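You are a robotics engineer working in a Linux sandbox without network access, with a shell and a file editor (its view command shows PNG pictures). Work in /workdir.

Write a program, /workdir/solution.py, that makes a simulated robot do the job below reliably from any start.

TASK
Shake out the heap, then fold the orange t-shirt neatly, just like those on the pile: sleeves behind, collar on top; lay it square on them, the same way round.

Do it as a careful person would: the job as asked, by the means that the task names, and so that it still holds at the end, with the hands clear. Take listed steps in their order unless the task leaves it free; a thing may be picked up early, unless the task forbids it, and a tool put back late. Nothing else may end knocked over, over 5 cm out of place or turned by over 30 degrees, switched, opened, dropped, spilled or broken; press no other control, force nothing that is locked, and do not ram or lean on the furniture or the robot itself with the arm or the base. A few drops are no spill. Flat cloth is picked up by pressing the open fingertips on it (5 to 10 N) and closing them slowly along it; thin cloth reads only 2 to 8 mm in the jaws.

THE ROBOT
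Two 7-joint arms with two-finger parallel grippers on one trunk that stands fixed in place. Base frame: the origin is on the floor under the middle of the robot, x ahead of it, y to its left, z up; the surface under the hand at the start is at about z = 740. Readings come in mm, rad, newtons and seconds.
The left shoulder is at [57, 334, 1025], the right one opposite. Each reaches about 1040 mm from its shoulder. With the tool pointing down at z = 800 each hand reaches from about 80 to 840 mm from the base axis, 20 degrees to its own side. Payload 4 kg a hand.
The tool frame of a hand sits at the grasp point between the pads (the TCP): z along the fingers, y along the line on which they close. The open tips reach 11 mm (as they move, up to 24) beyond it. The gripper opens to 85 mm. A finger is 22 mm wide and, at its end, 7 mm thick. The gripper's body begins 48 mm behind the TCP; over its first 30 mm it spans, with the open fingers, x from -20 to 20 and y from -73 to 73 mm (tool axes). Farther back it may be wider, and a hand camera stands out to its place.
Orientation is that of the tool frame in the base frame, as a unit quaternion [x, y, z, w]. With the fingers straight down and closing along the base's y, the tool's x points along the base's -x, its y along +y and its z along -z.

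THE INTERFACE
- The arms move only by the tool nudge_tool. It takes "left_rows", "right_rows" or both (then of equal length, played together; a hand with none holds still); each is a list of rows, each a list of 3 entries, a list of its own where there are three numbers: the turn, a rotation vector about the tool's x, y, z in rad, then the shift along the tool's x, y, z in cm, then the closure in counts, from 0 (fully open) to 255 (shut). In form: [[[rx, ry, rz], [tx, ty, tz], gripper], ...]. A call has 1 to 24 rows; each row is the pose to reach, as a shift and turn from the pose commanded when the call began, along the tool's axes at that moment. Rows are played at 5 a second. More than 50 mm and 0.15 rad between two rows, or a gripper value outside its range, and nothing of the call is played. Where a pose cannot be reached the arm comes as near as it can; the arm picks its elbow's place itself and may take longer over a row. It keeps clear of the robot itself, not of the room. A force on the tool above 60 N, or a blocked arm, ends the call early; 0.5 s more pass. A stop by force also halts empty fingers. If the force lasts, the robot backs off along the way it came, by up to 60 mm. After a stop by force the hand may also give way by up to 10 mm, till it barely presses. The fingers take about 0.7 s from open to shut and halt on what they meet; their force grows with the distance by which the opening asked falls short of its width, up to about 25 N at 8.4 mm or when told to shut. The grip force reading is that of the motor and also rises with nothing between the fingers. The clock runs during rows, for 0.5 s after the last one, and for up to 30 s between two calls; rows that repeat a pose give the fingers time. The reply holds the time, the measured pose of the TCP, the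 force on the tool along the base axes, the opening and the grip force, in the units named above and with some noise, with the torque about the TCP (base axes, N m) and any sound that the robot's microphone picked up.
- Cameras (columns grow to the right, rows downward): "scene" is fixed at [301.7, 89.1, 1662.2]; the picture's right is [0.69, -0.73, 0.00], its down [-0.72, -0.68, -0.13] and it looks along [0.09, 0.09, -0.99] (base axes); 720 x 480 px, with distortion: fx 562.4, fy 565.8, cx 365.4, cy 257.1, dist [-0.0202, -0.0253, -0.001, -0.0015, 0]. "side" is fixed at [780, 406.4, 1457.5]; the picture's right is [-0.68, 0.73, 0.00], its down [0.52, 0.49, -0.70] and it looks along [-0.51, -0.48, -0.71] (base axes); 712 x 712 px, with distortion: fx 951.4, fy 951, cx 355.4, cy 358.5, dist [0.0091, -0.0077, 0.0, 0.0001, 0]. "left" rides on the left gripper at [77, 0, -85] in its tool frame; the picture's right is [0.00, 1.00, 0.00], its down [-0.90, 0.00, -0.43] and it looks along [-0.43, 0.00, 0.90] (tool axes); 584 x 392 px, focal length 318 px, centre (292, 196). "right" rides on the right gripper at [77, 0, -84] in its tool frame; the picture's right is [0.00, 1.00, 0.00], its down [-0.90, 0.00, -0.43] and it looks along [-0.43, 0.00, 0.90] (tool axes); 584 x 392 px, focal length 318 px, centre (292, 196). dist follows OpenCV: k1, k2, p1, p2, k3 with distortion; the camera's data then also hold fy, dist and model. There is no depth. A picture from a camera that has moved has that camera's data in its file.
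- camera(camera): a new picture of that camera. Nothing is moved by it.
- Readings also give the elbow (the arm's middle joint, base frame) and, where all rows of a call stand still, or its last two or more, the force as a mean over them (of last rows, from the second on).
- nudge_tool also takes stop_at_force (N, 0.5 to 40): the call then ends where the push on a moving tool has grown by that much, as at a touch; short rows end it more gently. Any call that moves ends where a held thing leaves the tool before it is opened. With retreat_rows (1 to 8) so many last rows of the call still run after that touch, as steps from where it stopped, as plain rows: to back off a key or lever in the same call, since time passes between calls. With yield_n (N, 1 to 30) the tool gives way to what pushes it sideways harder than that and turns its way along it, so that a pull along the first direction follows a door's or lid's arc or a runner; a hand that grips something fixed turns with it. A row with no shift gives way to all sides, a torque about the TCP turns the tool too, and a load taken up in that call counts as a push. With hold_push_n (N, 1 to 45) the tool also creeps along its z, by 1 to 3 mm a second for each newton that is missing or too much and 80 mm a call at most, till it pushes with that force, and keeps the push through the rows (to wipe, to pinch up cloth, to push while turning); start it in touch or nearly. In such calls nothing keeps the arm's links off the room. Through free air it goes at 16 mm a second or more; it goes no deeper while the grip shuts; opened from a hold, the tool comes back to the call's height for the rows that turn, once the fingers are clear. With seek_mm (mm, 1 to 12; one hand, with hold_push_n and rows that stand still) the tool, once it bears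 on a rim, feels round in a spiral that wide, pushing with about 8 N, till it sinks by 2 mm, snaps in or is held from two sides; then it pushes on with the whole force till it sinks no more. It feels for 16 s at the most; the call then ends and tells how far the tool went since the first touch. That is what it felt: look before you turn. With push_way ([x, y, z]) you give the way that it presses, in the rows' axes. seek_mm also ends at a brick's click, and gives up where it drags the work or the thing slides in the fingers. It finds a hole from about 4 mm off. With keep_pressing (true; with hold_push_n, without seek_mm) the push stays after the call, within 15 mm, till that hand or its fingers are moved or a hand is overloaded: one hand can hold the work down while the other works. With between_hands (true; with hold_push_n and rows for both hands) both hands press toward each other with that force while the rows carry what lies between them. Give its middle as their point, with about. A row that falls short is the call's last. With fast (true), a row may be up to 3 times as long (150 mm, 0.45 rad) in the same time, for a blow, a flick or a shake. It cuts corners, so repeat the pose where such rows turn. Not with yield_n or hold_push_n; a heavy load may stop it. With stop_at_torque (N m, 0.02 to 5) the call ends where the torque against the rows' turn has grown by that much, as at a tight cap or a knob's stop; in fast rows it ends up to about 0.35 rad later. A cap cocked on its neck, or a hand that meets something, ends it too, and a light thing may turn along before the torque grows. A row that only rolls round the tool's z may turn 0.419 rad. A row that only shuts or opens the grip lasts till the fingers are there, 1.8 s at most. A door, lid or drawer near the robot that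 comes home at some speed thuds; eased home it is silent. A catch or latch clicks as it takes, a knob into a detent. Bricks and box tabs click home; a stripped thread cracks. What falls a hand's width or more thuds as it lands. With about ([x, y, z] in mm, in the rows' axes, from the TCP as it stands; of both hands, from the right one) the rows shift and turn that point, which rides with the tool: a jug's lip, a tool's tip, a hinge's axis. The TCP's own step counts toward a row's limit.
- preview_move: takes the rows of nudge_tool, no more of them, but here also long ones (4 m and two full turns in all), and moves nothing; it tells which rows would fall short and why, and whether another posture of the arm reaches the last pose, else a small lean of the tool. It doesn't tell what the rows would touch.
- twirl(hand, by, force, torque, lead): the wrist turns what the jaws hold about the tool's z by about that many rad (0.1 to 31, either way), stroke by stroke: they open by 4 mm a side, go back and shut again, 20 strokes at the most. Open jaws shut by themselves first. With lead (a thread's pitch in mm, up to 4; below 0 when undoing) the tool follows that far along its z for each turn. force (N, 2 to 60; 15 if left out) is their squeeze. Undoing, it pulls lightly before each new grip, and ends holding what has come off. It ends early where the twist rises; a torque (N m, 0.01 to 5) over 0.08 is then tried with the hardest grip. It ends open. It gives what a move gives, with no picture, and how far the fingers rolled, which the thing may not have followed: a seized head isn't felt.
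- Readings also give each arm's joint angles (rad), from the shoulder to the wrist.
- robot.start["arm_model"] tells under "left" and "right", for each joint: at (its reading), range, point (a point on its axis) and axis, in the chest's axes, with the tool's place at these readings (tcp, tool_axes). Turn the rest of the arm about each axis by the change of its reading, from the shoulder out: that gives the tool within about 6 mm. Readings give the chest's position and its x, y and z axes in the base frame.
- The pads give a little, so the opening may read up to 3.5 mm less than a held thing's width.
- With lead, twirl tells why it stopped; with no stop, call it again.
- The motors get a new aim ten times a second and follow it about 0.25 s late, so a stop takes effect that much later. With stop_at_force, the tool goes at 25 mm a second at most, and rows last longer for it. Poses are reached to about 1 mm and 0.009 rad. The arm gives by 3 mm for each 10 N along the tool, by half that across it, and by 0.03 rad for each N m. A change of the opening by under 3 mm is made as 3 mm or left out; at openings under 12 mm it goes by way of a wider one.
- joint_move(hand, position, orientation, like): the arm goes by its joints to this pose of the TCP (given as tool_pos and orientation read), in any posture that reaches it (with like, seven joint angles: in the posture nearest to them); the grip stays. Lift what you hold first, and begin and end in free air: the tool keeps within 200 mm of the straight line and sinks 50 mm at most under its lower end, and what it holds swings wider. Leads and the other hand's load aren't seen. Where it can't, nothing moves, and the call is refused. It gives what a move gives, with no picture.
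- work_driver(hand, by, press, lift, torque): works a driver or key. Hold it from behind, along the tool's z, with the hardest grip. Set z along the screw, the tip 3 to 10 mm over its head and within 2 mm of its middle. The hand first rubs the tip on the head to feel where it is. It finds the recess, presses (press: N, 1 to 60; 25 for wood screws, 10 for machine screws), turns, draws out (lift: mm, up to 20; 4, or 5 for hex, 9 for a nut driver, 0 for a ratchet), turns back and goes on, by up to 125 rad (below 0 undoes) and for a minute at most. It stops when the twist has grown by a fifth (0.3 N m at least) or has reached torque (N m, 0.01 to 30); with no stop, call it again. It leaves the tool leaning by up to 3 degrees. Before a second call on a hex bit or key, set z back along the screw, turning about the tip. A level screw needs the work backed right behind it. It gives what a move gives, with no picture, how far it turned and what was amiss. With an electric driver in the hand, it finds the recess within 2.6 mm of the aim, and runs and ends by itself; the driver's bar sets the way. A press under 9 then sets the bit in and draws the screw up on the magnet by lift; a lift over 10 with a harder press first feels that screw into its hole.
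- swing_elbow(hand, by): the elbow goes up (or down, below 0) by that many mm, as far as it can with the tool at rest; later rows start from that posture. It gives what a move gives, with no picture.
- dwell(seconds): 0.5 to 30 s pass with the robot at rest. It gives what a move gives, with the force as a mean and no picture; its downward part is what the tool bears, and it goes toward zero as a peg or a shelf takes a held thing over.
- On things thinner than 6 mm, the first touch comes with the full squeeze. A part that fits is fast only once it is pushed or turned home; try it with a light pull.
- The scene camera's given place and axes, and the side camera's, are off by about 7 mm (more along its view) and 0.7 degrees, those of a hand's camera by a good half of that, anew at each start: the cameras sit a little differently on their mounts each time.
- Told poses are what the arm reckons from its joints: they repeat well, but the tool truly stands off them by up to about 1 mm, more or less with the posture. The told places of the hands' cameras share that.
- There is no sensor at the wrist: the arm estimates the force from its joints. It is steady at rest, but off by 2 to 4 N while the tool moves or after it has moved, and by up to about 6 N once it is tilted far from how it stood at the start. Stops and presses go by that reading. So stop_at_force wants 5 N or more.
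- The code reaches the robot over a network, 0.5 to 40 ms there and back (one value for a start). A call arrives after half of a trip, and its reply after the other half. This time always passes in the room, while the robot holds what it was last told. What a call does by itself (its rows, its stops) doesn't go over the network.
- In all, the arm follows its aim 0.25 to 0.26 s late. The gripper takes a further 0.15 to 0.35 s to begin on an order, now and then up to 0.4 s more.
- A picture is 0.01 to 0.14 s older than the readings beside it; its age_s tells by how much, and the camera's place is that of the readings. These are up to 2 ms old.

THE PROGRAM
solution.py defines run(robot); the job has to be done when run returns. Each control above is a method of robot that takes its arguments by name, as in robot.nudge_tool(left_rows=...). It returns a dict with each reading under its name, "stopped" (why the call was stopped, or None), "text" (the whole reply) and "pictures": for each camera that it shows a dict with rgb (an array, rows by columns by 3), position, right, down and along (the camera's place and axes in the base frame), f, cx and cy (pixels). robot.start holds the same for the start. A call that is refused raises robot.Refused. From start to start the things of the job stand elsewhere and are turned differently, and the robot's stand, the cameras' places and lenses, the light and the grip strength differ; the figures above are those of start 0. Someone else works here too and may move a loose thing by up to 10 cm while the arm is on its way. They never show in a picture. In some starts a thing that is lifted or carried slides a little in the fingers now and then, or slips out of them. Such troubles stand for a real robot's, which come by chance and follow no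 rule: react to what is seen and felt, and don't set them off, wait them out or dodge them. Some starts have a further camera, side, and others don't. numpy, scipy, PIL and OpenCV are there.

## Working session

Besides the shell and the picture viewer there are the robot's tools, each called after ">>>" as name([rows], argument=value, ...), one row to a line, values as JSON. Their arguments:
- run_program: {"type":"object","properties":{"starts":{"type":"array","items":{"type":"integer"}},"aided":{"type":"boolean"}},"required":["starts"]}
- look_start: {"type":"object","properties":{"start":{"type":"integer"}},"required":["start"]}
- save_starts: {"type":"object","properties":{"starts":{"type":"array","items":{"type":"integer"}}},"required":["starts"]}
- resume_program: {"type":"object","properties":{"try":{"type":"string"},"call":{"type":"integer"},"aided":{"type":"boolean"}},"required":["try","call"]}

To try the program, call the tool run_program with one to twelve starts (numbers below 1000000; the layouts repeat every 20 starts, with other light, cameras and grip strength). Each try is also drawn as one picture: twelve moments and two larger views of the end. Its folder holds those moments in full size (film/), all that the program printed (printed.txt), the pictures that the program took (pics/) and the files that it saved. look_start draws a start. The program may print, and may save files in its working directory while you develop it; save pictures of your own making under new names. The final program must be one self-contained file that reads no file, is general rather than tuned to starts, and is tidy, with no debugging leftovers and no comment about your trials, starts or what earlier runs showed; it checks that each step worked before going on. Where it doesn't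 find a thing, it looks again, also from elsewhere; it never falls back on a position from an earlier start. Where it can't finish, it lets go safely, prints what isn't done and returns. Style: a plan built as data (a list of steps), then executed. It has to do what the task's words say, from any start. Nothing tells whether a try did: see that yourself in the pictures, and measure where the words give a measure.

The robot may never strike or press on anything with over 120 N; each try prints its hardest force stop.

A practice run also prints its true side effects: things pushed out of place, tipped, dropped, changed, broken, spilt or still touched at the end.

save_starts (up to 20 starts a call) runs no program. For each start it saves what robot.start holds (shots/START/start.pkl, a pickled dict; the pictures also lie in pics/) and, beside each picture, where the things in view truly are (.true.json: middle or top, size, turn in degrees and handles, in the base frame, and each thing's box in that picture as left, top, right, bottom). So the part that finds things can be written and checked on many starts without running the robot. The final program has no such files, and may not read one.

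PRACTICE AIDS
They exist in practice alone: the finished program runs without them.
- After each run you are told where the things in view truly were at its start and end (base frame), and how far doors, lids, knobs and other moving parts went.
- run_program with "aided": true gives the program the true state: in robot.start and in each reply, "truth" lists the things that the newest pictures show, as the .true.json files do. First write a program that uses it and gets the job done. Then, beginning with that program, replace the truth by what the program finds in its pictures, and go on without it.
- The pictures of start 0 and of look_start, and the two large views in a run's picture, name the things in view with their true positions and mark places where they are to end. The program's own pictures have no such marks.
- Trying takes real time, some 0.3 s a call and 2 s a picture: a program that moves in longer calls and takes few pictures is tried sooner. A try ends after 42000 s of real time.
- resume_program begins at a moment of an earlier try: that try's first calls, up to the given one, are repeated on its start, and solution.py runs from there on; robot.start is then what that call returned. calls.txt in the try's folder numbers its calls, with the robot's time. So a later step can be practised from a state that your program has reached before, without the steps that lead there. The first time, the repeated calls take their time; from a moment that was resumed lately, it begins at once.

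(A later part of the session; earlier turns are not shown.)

View /workdir/view/a.png

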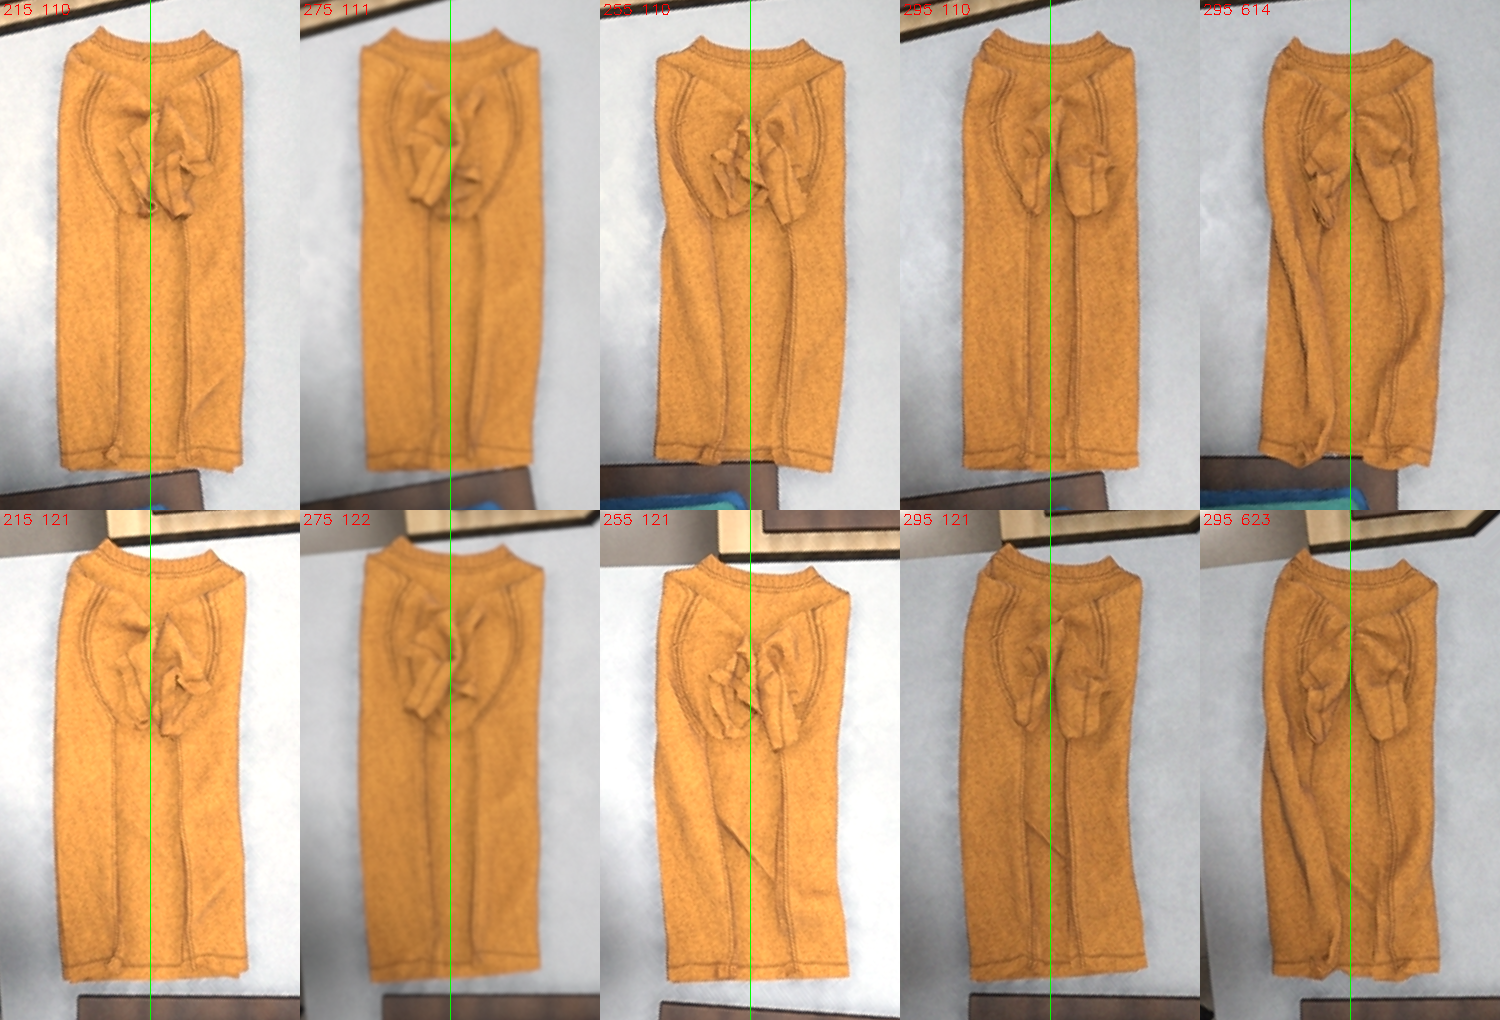

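```bash
cd /workdir && cat src/i_steps.py src/j_run.py
```

```text
# ------------------------------------------------------------------- steps

BESIDE, HEM_MISFIT = 288.0, 6.5
SURVEY = [(-120, 260), (220, 200), (220, -250), (-120, -330)]


class Folder:
    """The looks and actions of the job. A look raises Untidy if the shirt does not lie as it should by then."""

    def __init__(self, robot):
        self.arms = Arms(robot)
        self.eyes = Eyes(self.arms)
        self.chart = self.eyes.chart
        self.pile = self.frame = self.last_held = None
        self.places, self.open_sides, self.creases = {}, [], []
        self.doubled = False
        self.leeway = -2.0

    def see_pile(self):
        frame, misfit = find_pile(*self.eyes.find("pile", PILE_HEIGHT - 10, 450))
        if misfit > 6:
            raise Setback("the pile does not look like folded shirts")
        self.pile = frame

    def see_shirt(self):
        return self.eyes.find("shirt")

    def see_heap(self):
        return self.eyes.find("shirt", distance=520)

    def see_flat(self):
        sight = self.eyes.find("shirt", 5)
        self.frame, misfit, self.open_sides = find_shirt(sight.mask, self.frame, self.creases)
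        if misfit > 8 + self.leeway / 2 or print_of(*sight) is not None:
            raise Untidy("the shirt does not lie flat on its face")
        return sight

    def see_strip(self):
        sight = self.see_flat()
        self.judge(strip_flaws(sight.mask, self.frame))
        return sight

    def see_packet(self, height=12):
        sight = self.eyes.find("shirt", height, 450)
        self.frame = find_packet(*sight)
        return sight

    def see_pile_and_packet(self):
        self.see_pile()
        sight = self.see_packet()
        self.judge(packet_flaws(*sight, self.frame, SETTLING))
        return sight

    def see_on_pile(self):
        sight = self.see_packet(PILE_HEIGHT + 10)
        self.judge({"does not lie on the pile": norm(local(self.pile, self.frame)) - 40})
        return sight

    def see_result(self):
        sight = self.see_on_pile()
        cells, corner = local(self.pile, GRID[sight.mask]), np.array([FOLDED_LENGTH / 2, FOLDED_HALF])
        off = np.abs([cells.max(0) - corner, cells.min(0) + corner]).max()
        self.judge(packet_flaws(*sight, self.frame) | {"does not lie square on the pile": off - SIZE_LIMIT}, most=0)
        self.judge({"lies askew on the pile": abs(wrap(self.frame[2] - self.pile[2])) * corner[0] - JUT_LIMIT,
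                    "is wrinkled": wrinkling(*sight, self.frame) - 10})
        return sight

    def judge(self, flaws, most=np.inf):
        flaw = max(flaws, key=flaws.get)
        if flaws[flaw] > min(self.leeway, most):
            raise Untidy(f"the shirt {flaw}")

    def work_places(self, order=HANDS):
        if order not in self.places:
            self.places[order] = work_places(self.chart, order, self.pile)
        return self.places[order]

    @contextmanager
    def holding(self, job, **reaches):
        """Pinches the cloth at the starts of a job's tracks, unless things near by have moved; lets go afterwards."""
        approach(self.arms, job)
        for hand in job:
            self.eyes.check_unmoved(hand, reaches)
        pinch(self.arms, job)
        try:
            yield
        except Setback:
            put_down(self.arms, job)
            raise
        let_go(self.arms, poses_of(job, -1))

    def turn_over(self, job):
        with self.holding(job, shirt=150):
            carry(self.arms, job)

    def hang_and_lay(self, options, reach=150, width=None):
        """Lifts the cloth in the best of these ways, perhaps draws it taut, shakes it and lays it out."""
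        job, frame = cheapest(options, "lift the shirt")
        with self.holding(job, shirt=reach):
            self.frame, self.eyes.places["shirt"] = frame, place(frame, (235, 0))
            self.creases, self.doubled = [], False
            self.last_held = np.array([track[-2, :2] for track, _ in job.values()])
            try:
                carry(self.arms, job, slice(2, LIFT_ROWS + 1))
                if width:
                    stretch(self.arms, job, LIFT_ROWS, width)
                shake(self.arms, job, LIFT_ROWS, frame[2])
                carry(self.arms, job, slice(LIFT_ROWS + 1, -1))
            except Setback as setback:
                raise Untidy(setback) from None

    def push(self, job):
        approach(self.arms, job)
        press(self.arms, job)
        carry(self.arms, job, slice(1, -1))
        let_go(self.arms, poses_of(job, -1))

    def survey(self, sight):
        """Charts the free table around the heap and finds the pile."""
        heap = GRID[sight.mask].mean(0)
        self.frame = np.r_[heap, bearing(heap)]
        for spot in place(self.frame, SURVEY):
            view = self.eyes.look_at(np.maximum(spot, [250, -np.inf]))
            self.chart.update(view, sight.mask)
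            self.eyes.notice([view])
        self.see_pile()

    def shake_out(self, sight):
        """Hangs the shirt up by its sleeves, shakes it and draws it out over the table, face down and hem last."""
        if self.last_held is None:
            return self.shake_heap(sight)
        for _ in range(6):
            hem, misfit = find_hem(sight.mask)
            if misfit < HEM_MISFIT and not self.doubled:
                grips = end_grips(sight.mask, facing_back(hem, SHIRT_LENGTH))
                if options := self.airings(grips if print_of(*sight) is None else grips[::-1]):
                    return self.hang_and_lay(options, reach=70, width=400)
            self.untangle(sight)
            sight = self.see_shirt()
        raise Untidy("the shirt did not come open")

    def shake_heap(self, sight):
        """Lifts the heap by its two farthest tips."""
        tips = sorted(farthest_tips(sight.mask), key=lambda tip: norm(tip - SHOULDER["left"][:2])
                      - norm(tip - SHOULDER["right"][:2]))
        self.hang_and_lay(shaking_options(tips, self.work_places(), self.chart)
                          or shaking_options(tips[::-1], self.work_places(), self.chart), reach=45)

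    def airings(self, grips, extra=0.0):
        """The ways to hang the shirt from two grips and lay it on a work place, best with them at the collar's end."""
        half = min(norm(grips[0] - grips[1]), 400) / 2
        backward = [(extra + 0.3 * cost, facing_back(frame, 440)) for cost, frame in self.work_places()[:4]]
        forward = [(cost + 2, facing_back(frame, 440)) for cost, frame in backward]
        return (lift_options(grips, backward, HANDS[::-1], half, HEM_LAY, self.chart)
                + lift_options(grips, forward, HANDS, half, HEM_LAY, self.chart))

    def untangle(self, sight):
        """Airs a tangled shirt by two neighbouring corners: far apart, in line with its print, not those last held."""
        corners = [tip_of(sight.mask, corner, 30) for corner in corners_of(sight.mask, 4)]
        printed, options = print_of(*sight), []
        for pair in zip(corners, corners[1:] + corners[:1]):
            width = min(norm(pair[0] - pair[1]), 400)
            extra = 4 * sum(norm(self.last_held - grip).min() < 90 for grip in pair) - width / 40
            if printed is not None and width > 230:
                extra -= np.ptp(printed @ unit(pair[0] - pair[1])) / 12
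            if width > 140 and not self.doubled:
                options += self.airings(pair, extra) + self.airings(pair[::-1], extra)
        if options:
            self.hang_and_lay(options, reach=70, width=400)
        else:
            self.gather(sight)

    def gather(self, sight):
        """Picks the shirt up by one end with one hand, even off the pile, and lays it where both hands reach it."""
        cells = GRID[morph(sight.mask, cv2.MORPH_ERODE, 16)]
        on_pile = (np.abs(local(self.pile, cells)) < (95, 55)).all(-1)
        along, left = local(self.frame, cells).T
        best = (along - 0.5 * np.abs(left) + 1000 * (on_pile | (sample(self.chart.room, cells) > 25))).argmax()
        grips, options = place([*cells[best], self.frame[2]], [(0, -1), (0, 1)]), []
        for cost, frame in self.work_places()[:4]:
            for way in (frame, facing_back(frame, 440)):
                track = lift_tracks(grips, way, 0, HEM_LAY)[0]
                track[:3, 2] += PILE_HEIGHT * on_pile[best]
                lifting, job = give_to_one(track, 2, self.chart)
                options.append((lifting + 0.3 * cost, job, way))
        self.hang_and_lay(options, reach=45)

    def spread(self, sight):
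        """Lifts the shirt by the corners of its hem, shakes it and lays it flat."""
        hem, misfit = find_hem(sight.mask)
        if misfit > HEM_MISFIT or print_of(*sight) is not None:
            raise Untidy("the shirt does not lie on its face with its hem open")
        grips = end_grips(sight.mask, hem)
        for order in (HANDS, HANDS[::-1]):
            if options := lift_options(grips, self.work_places(order), order, 145, HEM_LAY, self.chart):
                return self.hang_and_lay(options)
        raise Untidy("the corners of the hem cannot be had")

    def spread_again(self, sight):
        frame, misfit, _ = find_shirt(sight.mask, self.frame, [])
        if misfit > 7 or is_tucked_under(sight.mask, frame):
            self.spread(sight)

    def fold_side(self, sight):
        """Folds a side and its sleeve over the back; the second side is made to match the first."""
        if not self.open_sides:
            return
        side, creases = max(self.open_sides, key=lambda side: side_cost(self.frame, side, self.chart)), CREASES
        if len(self.open_sides) == 1:
            along = np.arange(30, 361, 15.0)
            out = edge(sight.mask, self.frame, along, -side)
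            self.creases = [np.c_[along, -side * out]]
            first = np.polyval(np.polyfit(along, out, 1), SIDE_GRIPS) - CREASES
            creases = CREASES + np.clip(0.5 * first.mean() - first, -8, 8)
        edges = np.clip(edge(sight.mask, self.frame, SIDE_GRIPS, side), (145, 175), (165, 215))
        tracks = side_tracks(self.frame, side, edges, creases)
        cost, job = share_out(tracks, 4, self.chart)
        if cost > EASY:
            job, = cheapest([give_to_one(tracks[1], 4, self.chart)], "fold a sleeve in")
        self.turn_over(job)

    def fold_corner(self, sight):
        """Brings in a corner of the hem that did not follow its side."""
        for side in {1, -1} - set(self.open_sides):
            corner = end_corner(sight.mask, self.frame, side, 0.5)
            if side * local(self.frame, corner)[1] > CREASES[0] + 30:
                track = corner_track(self.frame, side, local(self.frame, tip_of(sight.mask, corner, 50)))
                return self.turn_over(*cheapest([give_to_one(track, 4, self.chart)], "fold a corner in"))

    def make_room(self, sight):
        """Slides the strip to where both hands can fold it in half, if it does not lie there."""
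        for least_gain in (1, 2, 4):
            staying, options = half_cost(self.frame, self.chart, 10), []
            for cost, goal in strip_places(self.chart, self.frame) if staying > AWKWARD + least_gain else ():
                way = strip_sweep(self.frame, goal)
                both, job = share_out([push_track(way, along, 1.5, 0) for along in (90, 340)], 0, self.chart)
                options.append((cost + 0.2 * both, job, goal))
                one, job = give_to_one(push_track(way, STRIP_MIDDLE[0], 1.5, ACROSS), 1, self.chart)
                options.append((cost + 0.2 * one + 2, job, goal))
            options = [option for option in options if option[1] and option[0] < staying - least_gain]
            if not options:
                return
            job, goal = cheapest(options, "slide the shirt")
            self.push(job)
            self.frame, self.eyes.places["shirt"] = goal, place(goal, STRIP_MIDDLE)
            self.see_flat()

    def fold_in_half(self, sight):
        """Takes the strip by its shoulders and lays them on the hem."""
        axis = strip_axis(sight.mask, self.frame)
        tracks = half_tracks(axis, self.chart, np.mean([edge(sight.mask, axis, [370], side) for side in (1, -1)]))
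        self.turn_over(*cheapest([share_out(tracks, 14, self.chart)], "fold the shirt in half"))
        self.frame, self.doubled = facing_back(axis, 70), True
        self.eyes.places["shirt"] = self.frame[:2]

    def line_up(self, sight):
        """Slides the folded shirt beside the pile and turns it the same way round."""
        self.see_pile()
        for lenience in (1, 1, 1.2, 1.5, 2):
            along, left = local(self.pile, self.frame)
            off = np.abs([along, abs(left) - BESIDE, wrap(self.frame[2] - self.pile[2])])
            if (off < lenience * np.array([22, 20, 0.1])).all():
                return
            goals = [np.r_[place(self.pile, (0, side * BESIDE)), self.pile[2]] for side in (1, -1)]
            ways = sorted(((sweep_cost(way, FOLDED[::4], self.chart), way)
                           for goal in goals for way in sweeps(self.frame, goal)), key=cost_of)
            options = []
            for way_cost, way in ways[:5]:
                for dropped in (0, 4, 7, 9):
                    cost, job = give_to_one(push_track(way[:len(way) - dropped], 0, 4, ACROSS), 4, self.chart)
                    options.append((cost + way_cost + 0.5 * dropped, job, way[-1 - dropped]))
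            job, goal = cheapest(options, "slide the folded shirt")
            self.push(job)
            self.eyes.places["shirt"] = goal[:2]
            self.see_packet()
        raise Setback("the folded shirt did not come to lie beside the pile")

    def lay_on_pile(self, sight):
        """Pinches the folded shirt's near edge and draws it up onto the pile."""
        along, left = local(self.pile, self.frame)
        if abs(along) > 50 or abs(abs(left) - BESIDE) > 45:
            self.line_up(sight)
            sight = self.see_packet()
        side = np.sign(local(self.pile, self.frame)[1])
        half = np.median(edge(sight.mask, self.frame, BALANCE + np.arange(-20, 21, 10), -side))
        job, = cheapest([give_to_one(draw_track(self.frame, self.pile, side, half), 50, self.chart)], "reach the pile")
        balance(job, self.frame, self.pile, side)
        with self.holding(job, shirt=150, pile=250):
            carry(self.arms, job)
        self.frame, self.eyes.places["shirt"] = self.pile, self.pile[:2]

    def pat(self, sight):
        job, = cheapest([give_to_one(pat_track(self.pile), 1, self.chart)], "pat the shirt")
        approach(self.arms, job)
        carry(self.arms, job, slice(None))

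    def stand_back(self, sight=None):
        withdraw(self.arms)
        for hand in sorted(HANDS, key=lambda hand: self.arms.miss(hand, parked(hand))):
            self.arms.park(hand)


# ---------------------------------------------------------------- the plan
# Each step begins with a look, which also checks the step before it.

Step = namedtuple("Step", "name look act")
PLAN = [
    Step("find the heap, the pile and room to work", Folder.see_shirt, Folder.survey),
    Step("shake out the heap", Folder.see_heap, Folder.shake_out),
    Step("lay the shirt flat on its face", Folder.see_shirt, Folder.spread),
    Step("lay it again if a part is tucked under", Folder.see_shirt, Folder.spread_again),
    Step("fold the first sleeve behind", Folder.see_flat, Folder.fold_side),
    Step("straighten that side", Folder.see_flat, Folder.fold_corner),
    Step("fold the second sleeve behind", Folder.see_flat, Folder.fold_side),
    Step("straighten that side too", Folder.see_flat, Folder.fold_corner),
    Step("bring the shirt within reach of both hands", Folder.see_strip, Folder.make_room),
    Step("fold it in half, collar on top", Folder.see_flat, Folder.fold_in_half),
    Step("turn it the same way round as the pile", Folder.see_packet, Folder.line_up),
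    Step("lay it on the pile", Folder.see_pile_and_packet, Folder.lay_on_pile),
    Step("pat it smooth", Folder.see_on_pile, Folder.pat),
    Step("see that it lies neat and square, and stand back", Folder.see_result, Folder.stand_back),
]
FRESH_START = [step.act for step in PLAN].index(Folder.shake_out)
TRIES_PER_STEP, ROUNDS = 3, 10


def execute(plan, folder):
    """Goes through the steps, trying one again or starting afresh when it must. Returns those not done."""
    index, tries, rounds = 0, 1, 1
    while index < len(plan):
        step = plan[index]
        try:
            step.act(folder, step.look(folder))
            index, tries = index + 1, 1
        except (Setback, ValueError) as setback:
            print(f"While about to {step.name}: {setback}")
            withdraw(folder.arms)
            if tries < TRIES_PER_STEP and not isinstance(setback, Untidy):
                tries += 1
            elif rounds < ROUNDS and index > 0:
                index, tries, rounds = FRESH_START, 1, rounds + 1
                folder.leeway += 0.7
            else:
                break
    return plan[index:]


def run(robot):
    folder = Folder(robot)
    if left_over := execute(PLAN, folder):
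        print("Not done:", "; ".join(step.name for step in left_over))
        with suppress(Setback):
            folder.stand_back()
    else:
        print("The orange t-shirt lies folded on the pile.")
```

```bash
cd /workdir && cat src/h_tracks.py src/f_shape.py
```

```text
# ------------------------------------------------------------------ tracks

SLEEVE_LAY = [(110, 406), (10, 336), (90, 236), (200, 126), (320, 36), (370, 18), (390, 45)]
HEM_LAY = [(400, 480), (452, 436), (422, 376), (314, 246), (188, 126), (70, 36), (22, 14), (6, 42)]
LIFT_ROWS = 6
SIDE_GRIPS, CREASES, SIDE_SLACKS = (22, 320), np.array([80.0, 85.5]), (6, 12)
HALF_START, HALF_END = 384, -3
BALANCE = -3.0


def track_in(frame, rows):
    """Rows of [along, left, height, ridge, opening, grounded, tilt] in a frame, as a track."""
    rows = np.array(rows, float)
    return np.c_[place(frame, rows[:, :2]), rows[:, 2], rows[:, 3] + frame[2], rows[:, 4:]]


def lay_tracks(frame, half, path):
    """Two tracks, side by side, that lay hanging cloth along a path of (along, height)."""
    return [track_in(frame, [[along, side * half, height, ACROSS, 30 * ((along, height) == path[-1]), 0, 0]
                             for along, height in path]) for side in (1, -1)]


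def lift_tracks(grips, frame, half, path):
    """Two tracks that pinch the cloth at two places, lift it, turn it to a frame and lay it there."""
    facing = frame[2] + wrap(bearing(grips[0] - grips[1]) - ACROSS - frame[2])
    start = np.r_[(grips[0] + grips[1]) / 2, facing, norm(grips[0] - grips[1]) / 2]
    end = np.r_[place(frame, [path[0][0], 0]), frame[2], half]
    bars = start + np.array([0, 0, 0.05, 0.3, 0.55, 0.8])[:, None] * (end - start)
    heights = path[0][1] * np.array([0, 0.004, 0.28, 0.6, 0.82, 0.95])
    return [np.vstack([np.c_[place(bars[:, :3], bars[:, 3:] * [0, side]), heights, bars[:, 2] + ACROSS,
                             38 * (heights == 0), heights < 5, np.zeros(LIFT_ROWS)], laying])
            for side, laying in zip((1, -1), lay_tracks(frame, half, path))]


def arc(frame, start, end, inward, opening, landing, brush, steps):
    """The track that rolls an edge up against a finger set down at start, turns it over to end and brushes it down."""
    start, end, time = np.array(start, float), np.array(end, float), np.linspace(0, 1, steps + 1)[1:]
    ridge, part = inward - ACROSS, 0.25 * (1 - np.cos(np.pi * time)) + 0.5 * time
    heights = 2 + landing * time + 0.41 * norm(end - start) * np.sin(np.pi * time)
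    return track_in(frame, [[*(start - opening / 2 * heading(inward)), -1, ridge, opening, 1, 0.07],
                            [*start, 1.5, ridge, 0, 1, 0.07]]
                    + [[*(start + p * (end - start)), h, ridge, 0, 0, LANDING_TILT * p] for p, h in zip(part, heights)]
                    + [[*(end + brush * heading(inward)), 36, ridge, 22, 0, LANDING_TILT]])


def side_tracks(frame, side, edges=(BODY_HALF, 200), creases=CREASES, steps=8):
    """The tracks at hem and sleeve that fold a side over, so that it creases this far from the middle."""
    return [arc(frame, (along, side * (out - 28)), (along, side * (2 * crease - out + 28 + slack)),
                -side * ACROSS, 38, landing, 24, steps)
            for along, out, crease, slack, landing in zip(SIDE_GRIPS, edges, creases, SIDE_SLACKS, (8, 12))]


def corner_track(frame, side, grip):
    """The track that brings a hem corner, which has stayed behind, after the rest of its side."""
    end = np.array([SIDE_GRIPS[0], side * (2 * CREASES[0] - BODY_HALF + 21 + SIDE_SLACKS[0])])
    return arc(frame, grip, end, bearing(end - grip), 38, 8, 24, 8)


def room_beyond_hem(frame, chart):
    return 35 + sample(chart.to_things, place(frame, lattice([-35], [-70, 0, 70]))).min()


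def half_tracks(frame, chart, half=FOLDED_HALF, steps=10):
    """The tracks that bring the strip's shoulders, which reach half to either side, down on its hem."""
    out, brush = np.clip(half - 20, 54, 66), np.clip(room_beyond_hem(frame, chart) - 16, 12, 38)
    return [arc(frame, (HALF_START, side * out), (HALF_END, side * out), np.pi, 44, 16, brush, steps)
            for side in (1, -1)]


def push_track(frames, along, height, ridge):
    """The track of open fingers that press on a place of the cloth and slide it through these frames."""
    frames = np.vstack([frames, frames[-1]])
    rows = np.tile([0, 0, height, 0, 76, 1, 0.0], (len(frames), 1))
    rows[:, :2], rows[:, 3] = place(frames, (along, 0)), frames[:, 2] + ridge
    rows[-1, 2], rows[-1, 4] = 50, OPEN
    return rows


def draw_track(packet, pile, side, half):
    """The track that scoops up the near edge of a packet on one side of the pile, and draws it up and across."""
    bite, end = 46, -side * (half - 26)
    scoop = track_in(np.r_[packet[:2], pile[2] + wrap(packet[2] - pile[2])],
                     [[BALANCE, side * (bite - 29 - half), -2, 0, 58, 1, 0.2 * side],
                      [BALANCE, side * (bite - half), -1, 0, 0, 1, 0.5 * side]])
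    heights = [40, 85, 115, 146, 150, 148, 132, 102, 70]
    lefts = np.r_[side * (FOLDED_HALF + 60), np.delete(np.linspace(side * (FOLDED_HALF + 20), end, 9), 2)]
    alongs = np.interp(range(len(heights)), [0, 3], [local(pile, scoop[1])[0], BALANCE + 3])
    return np.vstack([scoop, track_in(pile, [[*row, 0, 0, 0, 0] for row in zip(alongs, lefts, heights)]
                                      + [[alongs[-1], end - side * 18, 92, 0, 30, 0, 0]])])


def balance(job, packet, pile, side):
    """Shifts a draw_track so that the packet comes to lie square, though it starts askew or the hand leans."""
    for hand, (track, style) in job.items():
        first, last = follow(hand, track[[1, -3]], *style[:3])[:, 4:6] @ heading(pile[2])
        along = 12 * first + 32 * (first - last) + 42 * side * wrap(packet[2] - pile[2])
        track[:, :2] += along * heading(pile[2])
        track[4:, :2] += side * (4 - 15 * abs(first)) * heading(pile[2] + ACROSS)


def pat_track(pile):
    """The track of open fingers that pat down what lies on the pile."""
    spots = [(-5, 48), (-70, 48), (-70, -48), (-5, -48), (55, -48), (55, 48)]
    return track_in(pile, [[*spot, PILE_HEIGHT + rise, 0, 52, 1, 0] for spot in spots for rise in (60, 8, 8, 60)])


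# ---------------------------------------------------------- a place to work

FOOTPRINT = both_sides(np.array([(0, 0), (0, 80), (0, 160), (85, 160), (170, 160), (260, 170), (300, 190),
                                 (350, 190), (400, 120), (430, 50), (210, 0), (330, 60), (100, 60)], float))
HEM_LANDING = np.array([(140, 130), (85, 180), (60, 0), (60, -150), (145, -195)], float)
SHAKEN = np.array([(95, 150), (85, 0), (95, -172), (240, 160), (240, -160), (370, 195), (370, -195)], float)
STRIP = both_sides(stroke((0, 0), (0, 85), (400, 85), (430, 50), (420, 0))[::4])
STRIP_MIDDLE = np.array([215.0, 0.0])
NUDGES = lattice([-14, 0, 14], [-14, 0, 14], [-0.07, 0, 0.07])
EASY, AWKWARD = 1.6, 2.0


def best_frames(frames, costs, parts, count, found=()):
    """The cheapest few frames with their costs; the costly parts are added only while a frame can still win."""
    found = list(found)
    for cost, frame in sorted(zip(costs, frames), key=cost_of):
        bound = found[count - 1][0] if len(found) >= count else NO_WAY
        for part in parts:
            cost += part(frame) if cost < bound else 0
        if cost < bound:
            bisect.insort(found, (cost, frame), key=cost_of)
    return found


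def room_cost(frames, outline, chart):
    """Grows where an outline comes near other things or the table's edge, or lies beyond an arm's reach."""
    room = sample(chart.room, place(frames[:, None], outline)).min(-1)
    ends = place(frames[:, None], [(0, 0), (400, 0)])
    far = np.maximum(*(norm(ends - SHOULDER[hand][:2]).max(-1) for hand in HANDS))
    return (np.maximum(30 - room, 0) / 20)**2 + NO_WAY * ((room < -10) | (far > 1100))


def side_cost(frame, side, chart):
    return sum(give_to_one(track, 4, chart)[0] for track in side_tracks(frame, side, steps=2))


def half_cost(frame, chart, steps=3):
    """The cost of folding in half, which needs table under the shoulders, and wants table and room at the hem."""
    hem_room = room_beyond_hem(frame, chart)
    overhang = max(-sample(chart.to_edge, place(frame, lattice([0], [-85, 85]))).min(), 0)
    grip_room = sample(chart.to_edge, place(frame, lattice([HALF_START, HALF_START + 28], [-77, 77]))).min()
    if grip_room < -5:
        return NO_WAY
    return (share_out(half_tracks(frame, chart, steps=steps), 14, chart)[0] + (overhang / 16)**2
            + np.interp(hem_room, (0, 25, 60), (4.5, 1.6, 0)) + (max(12 - grip_room, 0) / 7)**2)


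def lift_options(grips, places, order, half, path, chart):
    """The costs, jobs and frames of lifting the cloth at two grips and laying it in each of these places."""
    options = [(*share_out(lift_tracks(grips, frame, half, path), 0.4, chart, [order]), frame, cost)
               for cost, frame in places]
    return [(lifting + cost, job, frame) for lifting, job, frame, cost in options if job]


def work_places(chart, order, pile):
    """Frames in which the hands, in this order, can lay the shirt and then fold it, the best first."""
    parts = [lambda frame: share_out(lay_tracks(frame, 145, HEM_LAY), 0, chart, [order])[0],
             lambda frame: min(half_cost(frame, chart), AWKWARD + 6),
             lambda frame: side_cost(frame, 1, chart),
             lambda frame: side_cost(frame, -1, chart)]

    def search(frames, found):
        turning = 0.5 * wrap(frames[:, 2] + np.pi - pile[2])**2 / np.pi
        return best_frames(frames, room_cost(frames, FOOTPRINT, chart) + turning, parts, 6, found)

    found = search(lattice(np.arange(0, 1000, 40), np.arange(-1000, 1000, 40), np.arange(-15, 15) * np.pi / 15), [])
    for _, frame in found[:3]:
        found = search(frame + NUDGES, found)
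    return found


def shaking_options(tips, places, chart):
    """The best way to lay a shirt by its sleeves near these places, so that its hem comes to lie clear of things."""
    def lifting(frame):
        return share_out(lift_tracks(tips, frame, 192, SLEEVE_LAY), 0.4, chart, [HANDS])[0]

    shifts = lattice(np.arange(-60, 91, 30), np.arange(-75, 76, 25))
    frames = np.vstack([np.c_[place(frame, shifts), np.full(len(shifts), frame[2])] for _, frame in places])
    hem_room = sample(chart.to_things, place(frames[:, None], HEM_LANDING)).min(-1)
    costs = (np.add.outer([0.7 * cost for cost, _ in places], norm(shifts) / 50).ravel()
             + room_cost(frames, SHAKEN, chart) + (np.maximum(50 - hem_room, 0) / 20)**2)
    return lift_options(tips, best_frames(frames, costs, [lifting], 1)[:1], HANDS, 192, SLEEVE_LAY, chart)


def sweeps(start, goal):
    """Smooth ways, bent to either side, of sliding a frame to a goal."""
    time = np.linspace(0, 1, 13)[:, None]
    aside = heading(bearing(goal[:2] - start[:2]) + ACROSS)
    straight = start + time * np.r_[goal[:2] - start[:2], wrap(goal[2] - start[2])]
    return [straight + np.r_[aside * bend, 0] * np.sin(np.pi * time) for bend in range(-300, 301, 30)]


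def sweep_cost(way, outline, chart):
    """Grows with the length of a way, and where an outline on it nears things or hangs over the table's edge."""
    rim = place(way[..., None, :], outline)
    crowding = np.maximum(25 - sample(chart.to_things, rim).min(-1), 0) / 12
    overhang = np.maximum(-sample(chart.to_edge, rim).min(-1), 0) / 38
    return norm(np.diff(way[..., :2], axis=-2)).sum(-1) / 300 + (crowding**2 + overhang**3)[..., 1:].max(-1)


def strip_sweep(start, goal):
    """The frames through which the strip slides to a goal, turning about its middle."""
    way = np.linspace(start, goal, 5, axis=-2)
    way[..., :2] = np.linspace(place(start, STRIP_MIDDLE), place(goal, STRIP_MIDDLE), 5, axis=-2)
    way[..., :2] = place(way, -STRIP_MIDDLE)
    return way


def strip_places(chart, frame):
    """Frames to which the strip can slide and in which it is easy to fold in half, the best first."""
    def search(frames, found):
        costs = sweep_cost(strip_sweep(frame, frames), STRIP, chart) + 0.4 * np.abs(frames[:, 2] - frame[2])
        far = np.maximum(*(norm(place(frames, (400, 0)) - SHOULDER[hand][:2]) for hand in HANDS))
        return best_frames(frames, costs + NO_WAY * (far > 1000), [lambda goal: half_cost(goal, chart)], 6, found)

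    found = search(frame + lattice(*[np.arange(-300, 301, 25)] * 2, np.arange(-10, 11) * 0.15), [])
    for _, goal in found[:5]:
        found = search(goal + 0.7 * NUDGES, found)
    return found


# ------------------------------------------------------------------ shapes
# The shirt's frame stands on the middle of its hem and points to its collar.
# A folded shirt's frame stands on its middle and points to its collar too.

BODY_HALF, ARMPIT, SHIRT_LENGTH, PRINT_TO_TOP = 159.0, 255.0, 432.0, 177.0
FOLDED_HALF, FOLDED_LENGTH, PILE_HEIGHT = 94.0, 228.0, 54.0
SIZE_LIMIT, JUT_LIMIT, SETTLING = 25.0, 15.0, 10.0


def stroke(*corners):
    """Points every few mm along a line through these corners."""
    corners = np.array(corners, float)
    return np.vstack([np.linspace(a, b, int(norm(b - a) / 8) + 2)[:-1] for a, b in zip(corners, corners[1:])])


def both_sides(points):
    return np.vstack([points, points * [1, -1]])


HEM = both_sides(stroke((0, 0), (3, 130)))
FLANK = stroke((25, BODY_HALF), (ARMPIT - 25, BODY_HALF))
NECKLINE = both_sides(stroke((419, 0), (421, 25), (SHIRT_LENGTH, 50), (420, 60), (410, 85)))
SHOULDER_LINE = stroke((410, 85), (390, 135))
FOLDED = both_sides(stroke((-110, 0), (-108, 70), (-98, 85), (0, 90), (88, 91),
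                           (98, 64), (110, 52), (101, 25), (100, 0)))
COLLAR_ARC = both_sides(stroke((42, 0), (47, 22), (62, 40), (80, 50)))


def fit_outline(mask, outline, guesses):
    """The frame that lays an outline best along a mask's edge, and how far off it lies on average."""
    field = clearance(mask)

    def offsets(frame):
        index = (place(frame[..., None, :], outline) - GRID[0, 0]) / CELL
        return ndimage.map_coordinates(field, np.moveaxis(index, -1, 0), order=1, mode="nearest")

    def misfit(frame):
        return np.minimum(np.abs(offsets(frame)), 30).mean(-1)

    guesses = np.atleast_2d(guesses)
    fits = np.array([least_squares(offsets, guess, x_scale=[1, 1, 0.005], loss="cauchy", f_scale=5).x
                     for guess in guesses[np.argsort(misfit(guesses))[:6]]])
    return fits[misfit(fits).argmin()], misfit(fits).min()


def guesses_around(mask):
    """Frames at all angles on the middle of a mask."""
    return np.c_[np.tile(GRID[mask].mean(0), (72, 1)), np.arange(72) * np.pi / 36]


def extent(mask, frame, starts, way):
    """How far a mask reaches from each of these places of a frame, in a direction of that frame."""
    lengths = np.arange(-120, 320.0)
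    points = np.array(starts, float)[..., None, :] + lengths[:, None] * way
    return np.where(sample(mask, place(frame, points)), lengths, lengths[0]).max(-1)


def edge(mask, frame, along, side):
    """How far out to a side a mask's edge lies, at these places along a frame."""
    return extent(mask, frame, np.c_[along, np.zeros(len(along))], (0, side))


def midline(mask, frame, along):
    return (edge(mask, frame, along, 1) - edge(mask, frame, along, -1)) / 2


def tip_of(mask, point, depth):
    """The middle of what a mask has within some depth of a point on its edge."""
    cells = GRID[mask]
    return cells[norm(cells - point) < depth].mean(0)


def hull_of(mask):
    return GRID[tuple(cv2.convexHull(cv2.findNonZero(mask.astype(np.uint8)))[:, 0, ::-1].T)]


def corners_of(mask, count):
    """The corners that matter most to a mask's hull, in their order round it."""
    hull = hull_of(mask)
    while len(hull) > count:
        sides = np.stack([np.roll(hull, 1, axis=0) - hull, np.roll(hull, -1, axis=0) - hull], 1)
        hull = np.delete(hull, np.abs(np.linalg.det(sides)).argmin(), axis=0)
    return hull


def farthest_tips(mask):
    hull = hull_of(mask)
    spans = norm(hull[:, None] - hull)
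    return [tip_of(mask, hull[i], 31) for i in np.unravel_index(spans.argmax(), spans.shape)]


def find_hem(mask):
    """The frame in which a mask ends like the lower part of a shirt, and its misfit."""
    field = ndimage.gaussian_filter(clearance(mask), 8)
    inward = bearing(np.stack(np.gradient(field), -1))
    rim = mask & ~morph(mask, cv2.MORPH_ERODE, 2)
    guesses = np.c_[GRID[rim], inward[rim]][::3]
    return fit_outline(mask, np.vstack([HEM, both_sides(FLANK[FLANK[:, 0] < 170])]), guesses)


def end_corner(mask, frame, side, slope=1.0):
    """The corner on one side of the end that a frame points away from."""
    cells = local(frame, GRID[mask])
    cells = cells[cells[:, 0] < cells[:, 0].min() + 120]
    return place(frame, cells[(side * cells[:, 1] - slope * cells[:, 0]).argmax()])


def end_grips(mask, frame):
    """Where to pinch the left and right corners of the end that a frame points away from."""
    return [tip_of(mask, end_corner(mask, frame, side), 27) for side in (1, -1)]


def print_of(colours, mask):
    """The places where the blue print across the shirt's front shows; None if it does not."""
    printed = morph(morph(mask, cv2.MORPH_ERODE, 4) & is_blue(colours), cv2.MORPH_OPEN, 4)
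    return GRID[printed] if printed.sum() * CELL**2 > 300 else None


def find_collar(colours, mask, frame):
    """How much darker than its surroundings the collar's arc is on a folded shirt, and how far it lies to the left."""
    shade = np.log(colours.mean(-1) + 1)
    dip = cv2.GaussianBlur(shade, (0, 0), 4.0) - cv2.GaussianBlur(shade, (0, 0), 1.0)
    shifts = lattice(np.arange(-20, 21, 2.0), np.arange(-30, 31, 2.0))
    contrasts = sample(np.minimum(dip, 0.08) * mask, place(frame, COLLAR_ARC + shifts[:, None])).mean(-1)
    return contrasts.max(), shifts[(contrasts - 0.0005 * np.abs(shifts[:, 1])).argmax(), 1]


def find_pile(colours, mask):
    """The frame of the pile's top shirt, turned toward the end that shows the collar, and its misfit."""
    fit = fit_outline(mask, FOLDED, guesses_around(mask))
    fits = fit, fit_outline(mask, FOLDED, fit[0] + [0, 0, np.pi])
    return min(fits, key=lambda fit: fit[1] - 100 * find_collar(colours, mask, fit[0])[0])


def packet_edges(mask, frame):
    """How far a folded shirt's left side, fold and right side lie from its middle, at every 10 mm going round it."""
    along, across = np.arange(-90, 71, 10.0), np.arange(70, -71, -10.0)
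    return [edge(mask, frame, along[::-1], 1), extent(mask, frame, np.c_[0 * across, across], (-1, 0)),
            edge(mask, frame, along, -1)]


def find_packet(colours, mask):
    """The frame of the folded shirt, turned away from the end with the print."""
    guesses, printed = guesses_around(mask), print_of(colours, mask)
    if printed is None:
        raise Untidy("the front of the folded shirt does not show")
    to_collar = bearing(guesses[0, :2] - printed.mean(0))
    frame, _ = fit_outline(mask, FOLDED, guesses[np.cos(guesses[:, 2] - to_collar) > 0.7])
    for _ in range(2):
        frame[2] -= np.mean([theilslopes(distances)[0] / 10 for distances in packet_edges(mask, frame)])
        left, fold, right = map(np.median, packet_edges(mask, frame))
        frame[:2] = place(frame, ((local(frame, GRID[mask])[:, 0].max() - fold) / 2, (left - right) / 2))
    return frame


def packet_flaws(colours, mask, frame, settling=0.0):
    """By how many mm a folded shirt, which may yet settle, is beyond each limit; below 0 where it is within it."""
    length, width = np.ptp(local(frame, GRID[mask]), axis=0)
    left, _, right = edges = packet_edges(mask, frame)
    above_print, play = length / 2 - local(frame, print_of(colours, mask))[:, 0].mean(), SIZE_LIMIT + settling
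    return {"is too long or too short": abs(length - FOLDED_LENGTH) - play,
            "is too wide": width + settling - 2 * FOLDED_HALF - SIZE_LIMIT,
            "is too narrow": 2 * FOLDED_HALF - np.median(left) - np.median(right) - play,
            "has a part sticking out": max(distances.max() - np.median(distances) for distances in edges) - JUT_LIMIT,
            "has its collar end bunched up": PRINT_TO_TOP - above_print - play,
            "has its collar off the middle": abs(find_collar(colours, mask, frame)[1]) - play}


def wrinkling(colours, mask, frame):
    """How unevenly a folded shirt is shaded, apart from its collar and print; under 8 where it is smooth."""
    along, left = np.moveaxis(local(frame, GRID), -1, 0)
    plain = morph(mask & is_orange(colours), cv2.MORPH_ERODE, 6) & (along < 30 + np.abs(left) / 3)
    inner, shade = plain & morph(mask, cv2.MORPH_ERODE, 20), np.log(colours[..., 1] + 1) * plain
    fine, coarse = (cv2.GaussianBlur(shade, (0, 0), size)[inner] / cv2.GaussianBlur(1.0 * plain, (0, 0), size)[inner]
                    for size in (1.5, 5.0))
    return 250 * (fine - coarse).std()


def find_shirt(mask, guess, creases):
    """The frame of the shirt lying flat with these known creases, its misfit, and the sides not yet folded in."""
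    outline = [HEM[np.abs(HEM[:, 1]) < 60], NECKLINE[np.abs(NECKLINE[:, 1]) < 65], *creases]
    guesses = guess + lattice([-30, 0, 30], [-30, 0, 30], [-0.15, 0, 0.15])
    widths = {side: np.median(edge(mask, guess, np.arange(150, 251, 10), side)) for side in (1, -1)}
    open_sides = sorted(widths, key=widths.get)[np.digitize(sum(widths.values()), [283, 215]):]
    for side in open_sides:
        outline += [part * [1, side] for part in (HEM[HEM[:, 1] > 70], FLANK, SHOULDER_LINE)]
    return *fit_outline(mask, np.vstack(outline), guesses), open_sides


def is_tucked_under(mask, frame):
    """Whether the open shirt's two shoulders differ in shape, or a sleeve shows too little of itself."""
    left, right = (extent(mask, frame, lattice([300], side * np.arange(45, 136, 10)), (1, 0)) for side in (1, -1))
    return np.ptp(left - right) > 17 or any(edge(mask, frame, [330], side)[0] < BODY_HALF + 22 for side in (1, -1))


def strip_axis(mask, frame):
    """The frame that runs along the middle of the strip, which is the shirt with both sides folded in."""
    ends = [np.median(midline(mask, frame, middle + np.arange(-50, 51, 10))) for middle in (90, 330)]
    slope, left = np.polyfit((90, 330), ends, 1)
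    return np.r_[place(frame, (0, left)), frame[2] + np.arctan(slope)]


def strip_flaws(mask, frame):
    """By how many mm the strip is beyond each limit; below 0 where it is within it."""
    along, axis = np.arange(10, 391, 10), strip_axis(mask, frame)
    halves = np.array([edge(mask, axis, along, side) for side in (1, -1)])
    shoulders = np.median(halves[:, along > 220])
    return {"is too wide or too narrow": abs(2 * shoulders + SETTLING - 2 * FOLDED_HALF) - SIZE_LIMIT,
            "has a part sticking out": halves.max() - shoulders - JUT_LIMIT - 2,
            "has its collar off the middle": abs(local(axis, place(frame, (390, 0)))[1]) - SIZE_LIMIT + 2}
```

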